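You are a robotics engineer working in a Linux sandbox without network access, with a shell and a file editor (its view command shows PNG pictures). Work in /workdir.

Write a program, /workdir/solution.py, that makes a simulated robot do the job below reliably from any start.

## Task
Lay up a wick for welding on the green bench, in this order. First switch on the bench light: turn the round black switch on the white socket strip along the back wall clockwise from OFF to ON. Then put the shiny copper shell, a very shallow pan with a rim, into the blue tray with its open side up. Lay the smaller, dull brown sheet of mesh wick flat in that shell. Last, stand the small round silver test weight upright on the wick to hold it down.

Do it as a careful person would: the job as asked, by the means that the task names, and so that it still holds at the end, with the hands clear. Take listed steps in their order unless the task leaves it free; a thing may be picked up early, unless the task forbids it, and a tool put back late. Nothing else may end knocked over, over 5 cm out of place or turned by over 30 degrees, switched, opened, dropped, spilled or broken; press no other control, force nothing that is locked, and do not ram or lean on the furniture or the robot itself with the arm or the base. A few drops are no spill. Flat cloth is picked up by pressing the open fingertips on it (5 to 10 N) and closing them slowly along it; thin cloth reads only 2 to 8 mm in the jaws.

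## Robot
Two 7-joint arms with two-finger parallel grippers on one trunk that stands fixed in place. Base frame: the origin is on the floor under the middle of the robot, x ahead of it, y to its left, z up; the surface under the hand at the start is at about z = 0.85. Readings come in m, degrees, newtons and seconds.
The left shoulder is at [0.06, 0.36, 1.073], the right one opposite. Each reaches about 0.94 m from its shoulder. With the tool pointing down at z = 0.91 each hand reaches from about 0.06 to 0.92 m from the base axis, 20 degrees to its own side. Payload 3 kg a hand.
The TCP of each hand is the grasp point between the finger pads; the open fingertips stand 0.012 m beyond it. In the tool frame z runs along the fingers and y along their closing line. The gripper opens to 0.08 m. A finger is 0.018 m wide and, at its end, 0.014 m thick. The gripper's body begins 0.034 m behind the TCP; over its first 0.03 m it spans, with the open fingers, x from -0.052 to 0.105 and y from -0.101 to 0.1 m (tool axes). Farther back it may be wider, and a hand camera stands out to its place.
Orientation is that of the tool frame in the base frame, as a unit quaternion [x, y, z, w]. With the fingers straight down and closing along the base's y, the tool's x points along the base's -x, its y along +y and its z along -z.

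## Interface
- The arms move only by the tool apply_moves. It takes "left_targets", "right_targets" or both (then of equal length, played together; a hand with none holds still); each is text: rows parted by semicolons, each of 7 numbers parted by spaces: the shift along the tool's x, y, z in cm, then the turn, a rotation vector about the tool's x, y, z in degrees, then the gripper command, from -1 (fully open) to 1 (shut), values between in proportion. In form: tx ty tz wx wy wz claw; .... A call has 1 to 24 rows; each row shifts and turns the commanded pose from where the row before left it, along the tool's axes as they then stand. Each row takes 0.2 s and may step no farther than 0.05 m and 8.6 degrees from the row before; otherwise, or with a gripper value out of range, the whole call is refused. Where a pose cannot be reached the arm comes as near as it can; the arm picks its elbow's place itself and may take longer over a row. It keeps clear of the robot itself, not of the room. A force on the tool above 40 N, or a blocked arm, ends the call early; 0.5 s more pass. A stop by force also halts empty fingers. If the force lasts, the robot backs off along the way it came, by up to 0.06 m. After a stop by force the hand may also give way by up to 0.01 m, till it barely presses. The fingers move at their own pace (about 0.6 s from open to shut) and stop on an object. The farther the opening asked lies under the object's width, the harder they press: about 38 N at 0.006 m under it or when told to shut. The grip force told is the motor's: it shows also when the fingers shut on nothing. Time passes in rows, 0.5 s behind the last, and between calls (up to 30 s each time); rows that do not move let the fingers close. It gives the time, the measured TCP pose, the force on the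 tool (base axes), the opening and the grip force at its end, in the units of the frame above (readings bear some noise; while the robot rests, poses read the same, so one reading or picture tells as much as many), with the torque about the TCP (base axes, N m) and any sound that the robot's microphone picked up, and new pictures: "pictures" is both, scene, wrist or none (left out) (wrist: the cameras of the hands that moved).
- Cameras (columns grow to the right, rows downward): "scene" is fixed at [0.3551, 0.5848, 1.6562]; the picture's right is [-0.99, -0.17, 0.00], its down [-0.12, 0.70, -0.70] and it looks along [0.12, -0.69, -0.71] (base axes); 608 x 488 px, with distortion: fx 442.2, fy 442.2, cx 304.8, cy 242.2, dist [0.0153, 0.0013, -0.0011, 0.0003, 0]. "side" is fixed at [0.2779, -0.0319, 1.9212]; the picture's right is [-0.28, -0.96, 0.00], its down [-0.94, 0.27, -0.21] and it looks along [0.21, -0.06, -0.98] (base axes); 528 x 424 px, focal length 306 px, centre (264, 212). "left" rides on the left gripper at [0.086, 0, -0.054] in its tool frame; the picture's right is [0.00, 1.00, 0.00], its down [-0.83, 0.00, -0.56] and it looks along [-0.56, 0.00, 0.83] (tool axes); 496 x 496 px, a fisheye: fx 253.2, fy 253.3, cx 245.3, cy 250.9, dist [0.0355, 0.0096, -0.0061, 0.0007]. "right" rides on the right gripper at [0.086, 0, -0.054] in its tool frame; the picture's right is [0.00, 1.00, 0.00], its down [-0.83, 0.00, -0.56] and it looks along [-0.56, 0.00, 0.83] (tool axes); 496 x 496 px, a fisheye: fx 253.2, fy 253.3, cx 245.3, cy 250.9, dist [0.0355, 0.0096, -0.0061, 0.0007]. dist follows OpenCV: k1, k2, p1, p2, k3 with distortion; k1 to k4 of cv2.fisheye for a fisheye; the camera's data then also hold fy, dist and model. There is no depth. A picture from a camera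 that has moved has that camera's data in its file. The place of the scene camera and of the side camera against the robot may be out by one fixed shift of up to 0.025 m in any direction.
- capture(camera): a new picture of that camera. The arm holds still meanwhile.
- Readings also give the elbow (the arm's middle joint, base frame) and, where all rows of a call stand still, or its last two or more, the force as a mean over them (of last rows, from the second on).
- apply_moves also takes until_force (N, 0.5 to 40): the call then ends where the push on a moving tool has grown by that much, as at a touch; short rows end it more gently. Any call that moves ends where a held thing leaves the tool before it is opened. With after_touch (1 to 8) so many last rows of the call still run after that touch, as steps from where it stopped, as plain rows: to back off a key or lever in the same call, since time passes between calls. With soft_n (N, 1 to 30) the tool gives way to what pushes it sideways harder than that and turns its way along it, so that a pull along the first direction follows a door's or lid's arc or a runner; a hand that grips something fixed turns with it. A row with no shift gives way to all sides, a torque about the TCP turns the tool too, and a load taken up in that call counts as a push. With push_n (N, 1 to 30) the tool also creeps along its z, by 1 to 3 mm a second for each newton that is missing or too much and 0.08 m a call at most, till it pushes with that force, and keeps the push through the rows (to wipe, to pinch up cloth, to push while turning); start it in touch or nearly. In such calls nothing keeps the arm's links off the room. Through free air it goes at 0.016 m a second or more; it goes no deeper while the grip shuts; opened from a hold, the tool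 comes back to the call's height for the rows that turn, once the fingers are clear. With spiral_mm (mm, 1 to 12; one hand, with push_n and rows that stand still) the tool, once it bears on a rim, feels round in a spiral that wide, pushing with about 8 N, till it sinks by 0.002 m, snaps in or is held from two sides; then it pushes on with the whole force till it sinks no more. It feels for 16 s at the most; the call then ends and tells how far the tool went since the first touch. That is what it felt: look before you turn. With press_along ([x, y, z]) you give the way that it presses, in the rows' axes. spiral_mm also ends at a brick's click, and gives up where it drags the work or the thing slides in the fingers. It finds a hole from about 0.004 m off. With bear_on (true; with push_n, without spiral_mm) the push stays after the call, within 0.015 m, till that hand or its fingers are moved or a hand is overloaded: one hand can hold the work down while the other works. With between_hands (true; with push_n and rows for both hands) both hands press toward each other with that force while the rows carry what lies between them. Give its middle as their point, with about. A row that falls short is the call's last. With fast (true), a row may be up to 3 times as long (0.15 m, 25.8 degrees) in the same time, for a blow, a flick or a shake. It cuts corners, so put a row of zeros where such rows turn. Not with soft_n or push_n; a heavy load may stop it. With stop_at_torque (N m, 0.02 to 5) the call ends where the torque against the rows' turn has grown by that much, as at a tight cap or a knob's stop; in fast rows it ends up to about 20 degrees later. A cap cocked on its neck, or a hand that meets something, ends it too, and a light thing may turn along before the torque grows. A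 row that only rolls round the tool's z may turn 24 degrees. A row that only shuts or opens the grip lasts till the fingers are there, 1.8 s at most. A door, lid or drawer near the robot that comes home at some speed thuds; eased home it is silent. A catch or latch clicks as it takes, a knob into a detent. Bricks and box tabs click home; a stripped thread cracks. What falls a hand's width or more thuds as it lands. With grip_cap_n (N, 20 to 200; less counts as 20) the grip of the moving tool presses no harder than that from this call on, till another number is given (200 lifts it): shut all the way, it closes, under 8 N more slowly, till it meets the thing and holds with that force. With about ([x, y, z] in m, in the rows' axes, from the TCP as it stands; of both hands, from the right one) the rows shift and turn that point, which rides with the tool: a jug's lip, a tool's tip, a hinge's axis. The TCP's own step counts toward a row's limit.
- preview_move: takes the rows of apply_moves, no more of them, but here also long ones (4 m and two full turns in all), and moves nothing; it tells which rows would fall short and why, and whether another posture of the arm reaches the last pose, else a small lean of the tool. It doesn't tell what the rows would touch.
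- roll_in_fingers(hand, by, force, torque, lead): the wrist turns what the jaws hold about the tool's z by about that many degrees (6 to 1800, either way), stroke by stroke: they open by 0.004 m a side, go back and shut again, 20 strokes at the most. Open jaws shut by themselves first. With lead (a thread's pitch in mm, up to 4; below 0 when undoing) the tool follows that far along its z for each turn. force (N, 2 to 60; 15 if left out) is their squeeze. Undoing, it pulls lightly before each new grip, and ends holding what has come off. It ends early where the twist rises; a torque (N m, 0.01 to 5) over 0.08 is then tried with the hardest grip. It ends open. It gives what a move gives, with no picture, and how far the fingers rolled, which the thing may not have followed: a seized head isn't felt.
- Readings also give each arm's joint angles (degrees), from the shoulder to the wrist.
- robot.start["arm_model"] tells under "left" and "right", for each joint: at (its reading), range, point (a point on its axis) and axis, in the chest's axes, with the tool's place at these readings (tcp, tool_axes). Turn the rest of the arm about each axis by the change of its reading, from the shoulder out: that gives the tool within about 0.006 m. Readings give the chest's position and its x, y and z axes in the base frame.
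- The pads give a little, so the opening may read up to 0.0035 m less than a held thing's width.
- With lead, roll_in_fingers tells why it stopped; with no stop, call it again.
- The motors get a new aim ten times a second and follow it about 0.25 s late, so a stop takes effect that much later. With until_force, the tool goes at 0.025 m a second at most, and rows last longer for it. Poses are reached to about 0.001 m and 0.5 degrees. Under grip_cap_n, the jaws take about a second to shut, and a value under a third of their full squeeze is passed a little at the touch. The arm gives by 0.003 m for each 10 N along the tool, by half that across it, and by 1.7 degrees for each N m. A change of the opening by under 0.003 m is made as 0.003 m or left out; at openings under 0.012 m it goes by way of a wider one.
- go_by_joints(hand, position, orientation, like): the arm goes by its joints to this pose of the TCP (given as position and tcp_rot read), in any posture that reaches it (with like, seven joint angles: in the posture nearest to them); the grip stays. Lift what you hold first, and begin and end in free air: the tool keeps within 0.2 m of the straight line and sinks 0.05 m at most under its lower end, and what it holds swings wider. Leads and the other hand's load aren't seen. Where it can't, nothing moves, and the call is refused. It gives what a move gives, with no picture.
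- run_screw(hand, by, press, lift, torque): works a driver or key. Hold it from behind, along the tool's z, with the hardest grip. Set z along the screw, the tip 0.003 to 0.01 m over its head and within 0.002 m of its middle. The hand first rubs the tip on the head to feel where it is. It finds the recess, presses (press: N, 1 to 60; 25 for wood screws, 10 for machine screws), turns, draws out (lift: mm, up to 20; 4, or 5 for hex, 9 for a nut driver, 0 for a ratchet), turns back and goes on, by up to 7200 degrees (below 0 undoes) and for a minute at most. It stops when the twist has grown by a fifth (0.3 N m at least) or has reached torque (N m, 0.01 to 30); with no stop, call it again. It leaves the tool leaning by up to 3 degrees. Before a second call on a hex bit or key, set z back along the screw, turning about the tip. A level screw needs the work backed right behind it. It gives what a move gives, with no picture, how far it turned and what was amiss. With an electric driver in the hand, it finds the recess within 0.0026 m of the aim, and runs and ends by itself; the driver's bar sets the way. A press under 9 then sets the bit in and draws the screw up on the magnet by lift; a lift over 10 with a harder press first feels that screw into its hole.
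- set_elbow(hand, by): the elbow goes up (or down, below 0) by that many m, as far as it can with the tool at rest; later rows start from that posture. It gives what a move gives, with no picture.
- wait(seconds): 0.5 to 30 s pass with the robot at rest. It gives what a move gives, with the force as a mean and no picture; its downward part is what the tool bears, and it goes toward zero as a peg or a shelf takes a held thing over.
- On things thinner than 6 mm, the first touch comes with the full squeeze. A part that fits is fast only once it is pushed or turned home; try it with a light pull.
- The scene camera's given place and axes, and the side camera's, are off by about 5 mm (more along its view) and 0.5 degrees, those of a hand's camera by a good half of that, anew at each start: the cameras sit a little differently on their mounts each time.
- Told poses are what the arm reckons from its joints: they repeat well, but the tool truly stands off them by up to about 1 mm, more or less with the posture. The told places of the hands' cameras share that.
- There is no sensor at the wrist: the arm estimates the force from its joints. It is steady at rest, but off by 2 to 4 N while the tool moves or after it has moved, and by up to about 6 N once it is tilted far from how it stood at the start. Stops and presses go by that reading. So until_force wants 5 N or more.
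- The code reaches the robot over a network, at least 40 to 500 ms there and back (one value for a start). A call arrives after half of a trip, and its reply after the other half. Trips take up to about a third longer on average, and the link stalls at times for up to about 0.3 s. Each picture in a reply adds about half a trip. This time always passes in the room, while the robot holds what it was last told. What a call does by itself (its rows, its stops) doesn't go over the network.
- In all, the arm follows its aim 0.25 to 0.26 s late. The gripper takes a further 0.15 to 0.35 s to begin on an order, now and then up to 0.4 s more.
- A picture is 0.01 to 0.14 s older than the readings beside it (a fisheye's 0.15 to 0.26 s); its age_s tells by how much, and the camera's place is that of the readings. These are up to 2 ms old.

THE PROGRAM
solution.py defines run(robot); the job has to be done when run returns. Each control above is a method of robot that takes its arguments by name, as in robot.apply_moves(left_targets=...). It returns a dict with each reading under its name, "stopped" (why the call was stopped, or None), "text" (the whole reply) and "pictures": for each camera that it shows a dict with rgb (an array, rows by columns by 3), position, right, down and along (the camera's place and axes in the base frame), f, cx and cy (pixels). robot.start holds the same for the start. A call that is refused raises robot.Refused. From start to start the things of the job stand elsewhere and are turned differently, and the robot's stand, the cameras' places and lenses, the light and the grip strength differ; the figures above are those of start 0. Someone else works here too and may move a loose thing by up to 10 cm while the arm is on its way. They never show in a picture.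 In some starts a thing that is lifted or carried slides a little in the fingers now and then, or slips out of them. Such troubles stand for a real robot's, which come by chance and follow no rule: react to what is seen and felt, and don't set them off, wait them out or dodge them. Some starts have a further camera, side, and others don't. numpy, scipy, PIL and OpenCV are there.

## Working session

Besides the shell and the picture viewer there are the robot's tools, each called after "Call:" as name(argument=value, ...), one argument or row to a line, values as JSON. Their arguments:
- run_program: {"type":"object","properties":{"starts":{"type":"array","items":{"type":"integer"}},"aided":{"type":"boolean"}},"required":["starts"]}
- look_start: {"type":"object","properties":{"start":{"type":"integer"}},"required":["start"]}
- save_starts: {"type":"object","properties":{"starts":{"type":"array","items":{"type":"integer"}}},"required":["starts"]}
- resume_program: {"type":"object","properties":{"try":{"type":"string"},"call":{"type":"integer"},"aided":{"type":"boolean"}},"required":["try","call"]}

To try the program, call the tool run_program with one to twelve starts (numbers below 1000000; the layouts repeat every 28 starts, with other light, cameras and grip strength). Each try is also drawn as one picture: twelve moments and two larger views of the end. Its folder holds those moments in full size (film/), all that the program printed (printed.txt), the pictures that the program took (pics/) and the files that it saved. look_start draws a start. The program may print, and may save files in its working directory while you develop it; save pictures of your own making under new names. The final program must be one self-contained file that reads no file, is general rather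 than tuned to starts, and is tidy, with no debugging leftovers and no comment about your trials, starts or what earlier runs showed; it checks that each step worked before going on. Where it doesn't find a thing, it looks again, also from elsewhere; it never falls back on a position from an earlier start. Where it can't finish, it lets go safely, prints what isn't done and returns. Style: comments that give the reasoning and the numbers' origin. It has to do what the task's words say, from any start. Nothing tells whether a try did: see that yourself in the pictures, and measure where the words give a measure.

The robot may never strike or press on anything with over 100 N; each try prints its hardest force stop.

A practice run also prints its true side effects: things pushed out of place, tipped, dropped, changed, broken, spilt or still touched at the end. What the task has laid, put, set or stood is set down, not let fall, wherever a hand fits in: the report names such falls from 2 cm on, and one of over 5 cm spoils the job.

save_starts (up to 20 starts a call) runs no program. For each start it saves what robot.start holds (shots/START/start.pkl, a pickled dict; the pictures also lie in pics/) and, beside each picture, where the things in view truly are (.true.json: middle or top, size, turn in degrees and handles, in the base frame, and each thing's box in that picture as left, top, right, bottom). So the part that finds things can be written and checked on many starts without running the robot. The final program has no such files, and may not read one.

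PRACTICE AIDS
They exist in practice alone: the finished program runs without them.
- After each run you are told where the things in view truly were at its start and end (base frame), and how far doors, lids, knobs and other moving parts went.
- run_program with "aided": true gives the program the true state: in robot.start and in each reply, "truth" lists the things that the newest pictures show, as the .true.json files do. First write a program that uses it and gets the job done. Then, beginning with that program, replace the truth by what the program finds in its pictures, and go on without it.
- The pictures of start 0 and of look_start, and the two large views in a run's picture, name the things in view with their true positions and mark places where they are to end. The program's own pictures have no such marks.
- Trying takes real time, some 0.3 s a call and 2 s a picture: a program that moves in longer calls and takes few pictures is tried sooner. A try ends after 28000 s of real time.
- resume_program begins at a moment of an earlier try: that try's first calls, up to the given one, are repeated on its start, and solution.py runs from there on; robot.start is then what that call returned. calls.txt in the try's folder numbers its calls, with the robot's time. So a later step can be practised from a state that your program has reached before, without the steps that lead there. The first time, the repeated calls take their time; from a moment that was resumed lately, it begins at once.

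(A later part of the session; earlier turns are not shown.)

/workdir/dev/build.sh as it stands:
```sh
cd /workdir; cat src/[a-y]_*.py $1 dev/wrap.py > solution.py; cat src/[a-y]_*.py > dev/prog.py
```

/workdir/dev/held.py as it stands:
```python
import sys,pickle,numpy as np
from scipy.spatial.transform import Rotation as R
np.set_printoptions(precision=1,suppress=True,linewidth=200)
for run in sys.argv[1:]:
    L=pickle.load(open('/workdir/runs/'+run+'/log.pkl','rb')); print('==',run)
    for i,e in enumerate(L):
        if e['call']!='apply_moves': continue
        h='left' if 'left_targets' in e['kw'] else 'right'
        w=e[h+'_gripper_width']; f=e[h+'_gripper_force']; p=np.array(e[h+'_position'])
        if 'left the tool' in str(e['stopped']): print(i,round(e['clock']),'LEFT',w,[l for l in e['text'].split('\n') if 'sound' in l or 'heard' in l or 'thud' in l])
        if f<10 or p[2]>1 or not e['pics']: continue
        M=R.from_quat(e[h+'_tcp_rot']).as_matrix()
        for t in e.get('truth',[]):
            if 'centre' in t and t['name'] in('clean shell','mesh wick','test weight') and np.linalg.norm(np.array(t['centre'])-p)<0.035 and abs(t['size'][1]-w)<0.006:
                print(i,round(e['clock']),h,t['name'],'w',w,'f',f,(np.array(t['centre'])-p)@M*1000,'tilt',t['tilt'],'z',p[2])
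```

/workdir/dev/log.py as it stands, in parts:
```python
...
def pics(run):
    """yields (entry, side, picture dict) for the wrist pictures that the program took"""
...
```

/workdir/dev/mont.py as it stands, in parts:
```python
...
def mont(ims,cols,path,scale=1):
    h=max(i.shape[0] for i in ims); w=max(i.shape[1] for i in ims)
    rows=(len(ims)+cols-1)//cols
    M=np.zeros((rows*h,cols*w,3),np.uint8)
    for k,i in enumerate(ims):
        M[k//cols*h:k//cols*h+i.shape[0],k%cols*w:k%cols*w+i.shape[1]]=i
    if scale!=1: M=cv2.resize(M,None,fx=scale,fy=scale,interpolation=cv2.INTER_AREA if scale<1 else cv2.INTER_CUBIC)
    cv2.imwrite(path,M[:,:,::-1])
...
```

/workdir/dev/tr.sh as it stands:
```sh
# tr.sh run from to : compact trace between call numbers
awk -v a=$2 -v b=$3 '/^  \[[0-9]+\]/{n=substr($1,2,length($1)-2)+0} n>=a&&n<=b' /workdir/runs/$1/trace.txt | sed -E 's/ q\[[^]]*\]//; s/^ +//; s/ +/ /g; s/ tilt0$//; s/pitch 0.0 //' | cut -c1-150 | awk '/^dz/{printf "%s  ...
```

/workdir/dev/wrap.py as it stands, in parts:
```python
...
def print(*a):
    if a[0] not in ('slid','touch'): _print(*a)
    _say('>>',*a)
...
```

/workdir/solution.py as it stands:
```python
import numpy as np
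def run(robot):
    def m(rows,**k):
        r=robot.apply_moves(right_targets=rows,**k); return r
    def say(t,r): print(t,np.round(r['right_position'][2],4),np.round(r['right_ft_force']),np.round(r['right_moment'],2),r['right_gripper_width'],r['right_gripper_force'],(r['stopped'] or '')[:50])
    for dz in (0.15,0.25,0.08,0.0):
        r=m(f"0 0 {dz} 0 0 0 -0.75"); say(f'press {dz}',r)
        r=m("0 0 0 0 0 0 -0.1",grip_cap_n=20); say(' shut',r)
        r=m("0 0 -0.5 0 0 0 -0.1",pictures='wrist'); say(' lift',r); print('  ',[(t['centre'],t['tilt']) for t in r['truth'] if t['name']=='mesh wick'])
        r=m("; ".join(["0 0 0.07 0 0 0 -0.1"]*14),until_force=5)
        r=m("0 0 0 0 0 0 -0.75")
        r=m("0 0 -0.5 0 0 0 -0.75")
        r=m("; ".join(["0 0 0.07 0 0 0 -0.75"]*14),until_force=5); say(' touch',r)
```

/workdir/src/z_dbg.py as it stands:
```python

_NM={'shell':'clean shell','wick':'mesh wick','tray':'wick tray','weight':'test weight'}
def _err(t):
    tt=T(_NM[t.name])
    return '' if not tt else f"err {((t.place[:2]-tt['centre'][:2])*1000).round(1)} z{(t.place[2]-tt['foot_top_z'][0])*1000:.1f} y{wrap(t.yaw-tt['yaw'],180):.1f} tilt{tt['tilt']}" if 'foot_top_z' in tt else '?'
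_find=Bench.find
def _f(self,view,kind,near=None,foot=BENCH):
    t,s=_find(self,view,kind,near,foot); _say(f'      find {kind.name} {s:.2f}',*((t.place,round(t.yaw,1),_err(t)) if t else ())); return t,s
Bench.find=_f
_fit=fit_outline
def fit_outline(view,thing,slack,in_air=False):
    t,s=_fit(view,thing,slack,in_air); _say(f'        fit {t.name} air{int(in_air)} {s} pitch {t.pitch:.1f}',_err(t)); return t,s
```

```bash
cd /workdir && cat dev/t24.py dev/log.py dev/mont.py; python3 dev/held.py 012_start3 012_start4 012_start11 | cut -c1-130
```

```text
from off import *
import glob
ims=[]
for run in sorted(glob.glob(sys.argv[1])):
  n=0; last=None
  for e,a,v in views(run):
    if 'mesh wick' not in e['known']: continue
    w=true(e,'wick'); s=true(e,'shell')
    if not(0.856<w.place[2]<0.859 and np.linalg.norm(w.place[:2]-s.place[:2])<0.03) or a.position[2]>1.0 or a.width<0.05: continue
    if last is not None and np.linalg.norm(last-v.origin)<0.02: continue
    last=v.origin
    if n>=4: break
    n+=1
    x,y=np.meshgrid(np.arange(-0.06,0.06,0.00027),np.arange(-0.05,0.05,0.00027))
    g=w.place+np.stack([x,-y,0*x+0.001],-1)@s.axes.T
    im=np.uint8(np.nan_to_num(v.sample(v.rgb,g))); cv2.putText(im,f"{run[-8:]} {e['i']} {((w.place-s.place)@s.axes*1000).round(1)}",(3,14),0,0.45,(255,255,0),1); ims.append(im)
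mont(ims,4,'/workdir/dev/m.png',1)
import pickle,glob,json,cv2,numpy as np,os
def pics(run):
    """yields (entry, side, picture dict) for the wrist pictures that the program took"""
    L=pickle.load(open(run+'/log.pkl','rb')); out=[]
    last={}
    for e in L:
        for k,v in last.items(): e.setdefault(k,v)
        last={k:v for k,v in e.items() if k.startswith(('left_','right_'))}
    for side in ('left','right'):
        fs=sorted(glob.glob(f'{run}/pics/*_{side}.png')); es=[(i,e) for i,e in enumerate(L) if side in e['pics']]
        if len(fs)!=len(es): es=es[len(es)-len(fs):]
        for f,(i,e) in zip(fs,es):
            p=json.load(open(f[:-4]+'.json')); p['rgb']=cv2.imread(f)[:,:,::-1].copy(); p['file']=f; e['i']=i; out.append((i,side,e,p))
    return [o[1:] for o in sorted(out,key=lambda o:o[:2])]
import sys,pickle,cv2,numpy as np
def mont(ims,cols,path,scale=1):
    h=max(i.shape[0] for i in ims); w=max(i.shape[1] for i in ims)
    rows=(len(ims)+cols-1)//cols
    M=np.zeros((rows*h,cols*w,3),np.uint8)
    for k,i in enumerate(ims):
        M[k//cols*h:k//cols*h+i.shape[0],k%cols*w:k%cols*w+i.shape[1]]=i
    if scale!=1: M=cv2.resize(M,None,fx=scale,fy=scale,interpolation=cv2.INTER_AREA if scale<1 else cv2.INTER_CUBIC)
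    cv2.imwrite(path,M[:,:,::-1])
if __name__=='__main__':
    cam=sys.argv[1]; a,b=int(sys.argv[2]),int(sys.argv[3])
    ims=[]
    for s in range(a,b):
        d=pickle.load(open(f'shots/{s}/start.pkl','rb'))
        im=d['pictures'][cam]['rgb'].copy()
        cv2.putText(im,str(s),(5,25),0,0.9,(255,255,0),2)
        ims.append(im)
    mont(ims,4,f'dev/m_{cam}.png',float(sys.argv[4]) if len(sys.argv)>4 else 1)
== 012_start3
43 83 LEFT 0.0652 []
66 120 left clean shell w 0.0691 f 17.1 [-0.3 -0.3 10.6] tilt 0 z 0.9016
70 126 LEFT 0.0652 []
== 012_start4
44 83 right clean shell w 0.0692 f 18.3 [-0.6  0.  10.4] tilt 0 z 0.9014
48 90 LEFT 0.0625 []
71 125 right clean shell w 0.0692 f 18.5 [ 0.2 -0.3 10.8] tilt 1 z 0.9018
76 132 right clean shell w 0.0692 f 18.1 [-0.8 -0.3 10.5] tilt 0 z 0.9025
79 137 right clean shell w 0.0692 f 18.6 [-0.5  0.1 10.3] tilt 0 z 0.8793
== 012_start11
54 108 right clean shell w 0.0692 f 17.1 [ 0.8 -0.3 10.8] tilt 0 z 0.9018
57 114 LEFT 0.06 []
81 154 left clean shell w 0.069 f 20.1 [ 0.4  0.  10.4] tilt 0 z 0.9014
86 160 LEFT 0.0642 []
```

```bash
cd /workdir && sh dev/build.sh src/z_dbg.py && cd dev && time python3 t24.py '/workdir/runs/01[12]_*'
```

```text
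real	0m15.475s
user	0m15.532s
sys	0m0.353s
```

View /workdir/dev/m.png

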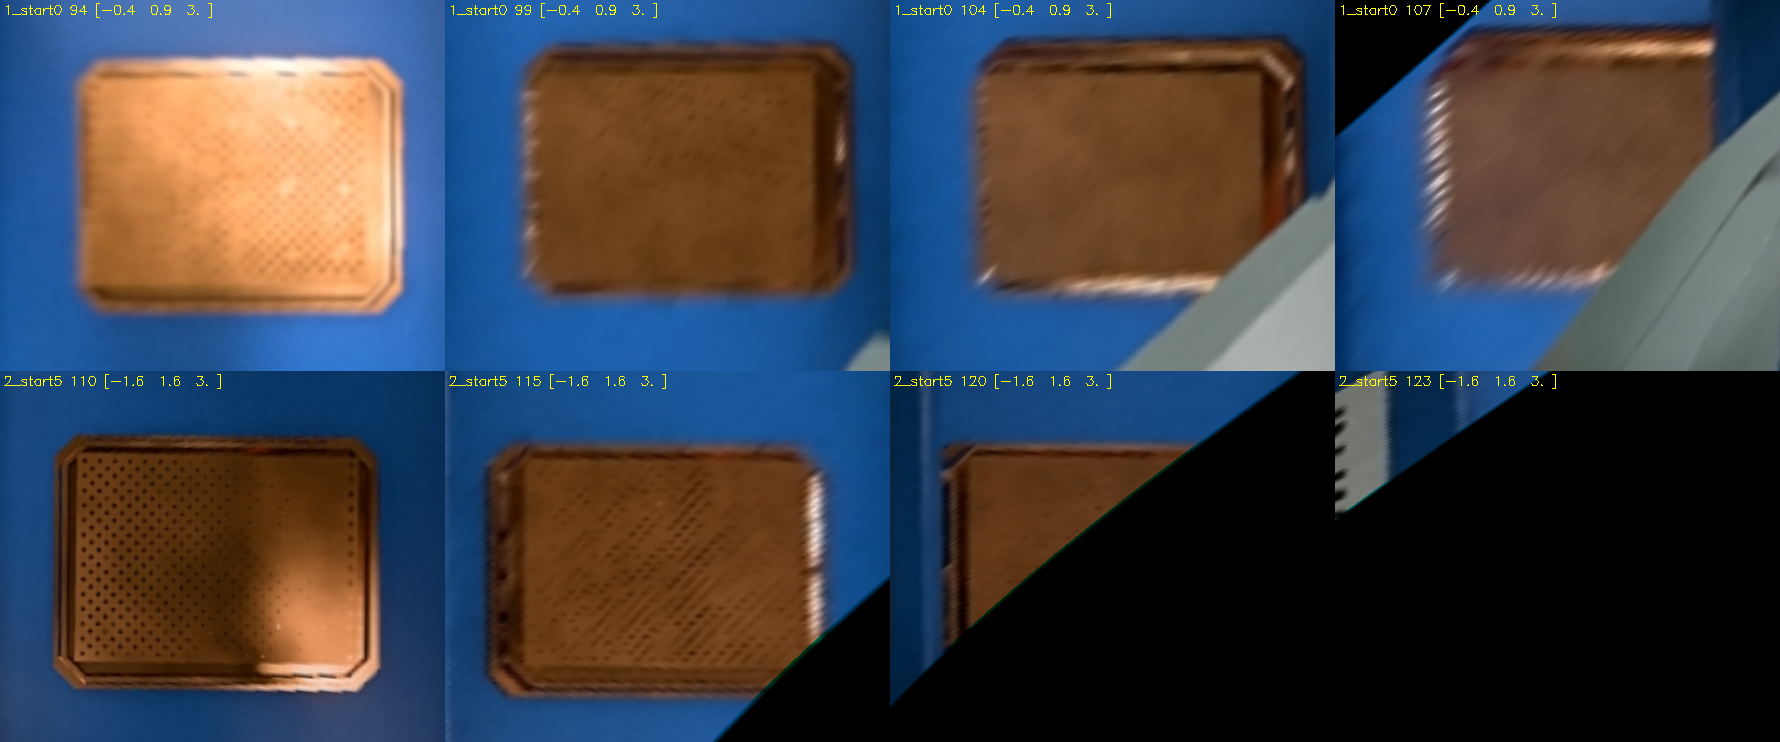

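```bash
cd /workdir/dev && cat > t28.py <<'E'
from off import *
run=sys.argv[1]; idx=[int(a) for a in sys.argv[2:]]
ims=[]
for side,e,p in pics('/workdir/runs/'+run):
    if e['i'] in idx:
        im=p['rgb'].copy(); cv2.putText(im,f"{e['i']} z{e[side+'_position'][2]:.3f}",(3,20),0,0.6,(255,255,0),2); ims.append(im)
mont(ims,4,'/workdir/dev/m.png',1)
E
grep -n "fit wick air1\|slid" /workdir/runs/012_start5/trace.txt | cut -c1-120; sh tr.sh 012_start5 96 110 | grep '^\[' | cut -c1-70
```

```text
99:>> slid [ 0.1 -0.2  0. ]
172:        fit wick air1 [1.   1.   0.45 0.5 ] pitch 0.6 err [-0.7  0.3] z-1.2 y-0.4 tilt0
178:        fit wick air1 [1.   1.   0.5  0.55] pitch 0.5 err [-0.1  0.3] z-1.1 y0.1 tilt0
190:>> slid [ 0.1 -0.1  0. ]
[96] 173 apply r [0.5445 0.1014 0.9047] F[0 0 0] w0.0550 stops so far:
[97] 174 apply r [0.5456 0.1017 0.9044] F[ 1 0 -2] w0.0550 stops so fa
[98] 175 apply r [0.5454 0.1016 0.9028] F[ 2 -1 -1] w0.0550 stops so f
[99] 176 apply r [0.5454 0.1018 0.9046] F[ 0 1 -1] w0.0550 stops so fa
[100] 177 apply r [0.5456 0.1016 0.9028] F[ 2 3 -2] w0.0550 stops so f
[101] 178 apply r [0.4899 0.1216 0.9036] F[ 4 0 -1] w0.0550 stops so f
[102] 180 apply r [0.4904 0.1222 0.8832] F[3 0 0] w0.0550 stops so far
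[103] 181 apply r [0.4904 0.1221 0.8829] F[3 0 0] w0.0550 stops so far
[104] 182 apply r [0.4897 0.1232 0.8749] F[1 0 1] w0.0550 stops so far
[105] 185 apply r [0.4904 0.123 0.8698] F[0 0 3] w0.0550 stops so far:
[106] 186 apply r [0.4904 0.123 0.8698] F[0 0 2] w0.0660 stops so far:
[107] 188 apply r [0.49 0.1232 0.8902] F[ 2 -1 -2] w0.0660 stops so fa
[108] 190 apply r [0.4897 0.123 0.9343] F[3 1 0] w0.0800 stops so far:
[109] 191 apply r [0.5464 0.1036 0.9353] F[ 1 2 -1] w0.0800 stops so f
[110] 192 apply r [0.5463 0.1035 0.9351] F[-1 2 -1] w0.0800 stops so f
```

```bash
cd /workdir/dev && python3 t28.py 012_start5 $(seq 84 110) && python3 -c "
import cv2; print(cv2.imread('/workdir/dev/m.png').shape)"
```

```text
(992, 1984, 3)
```

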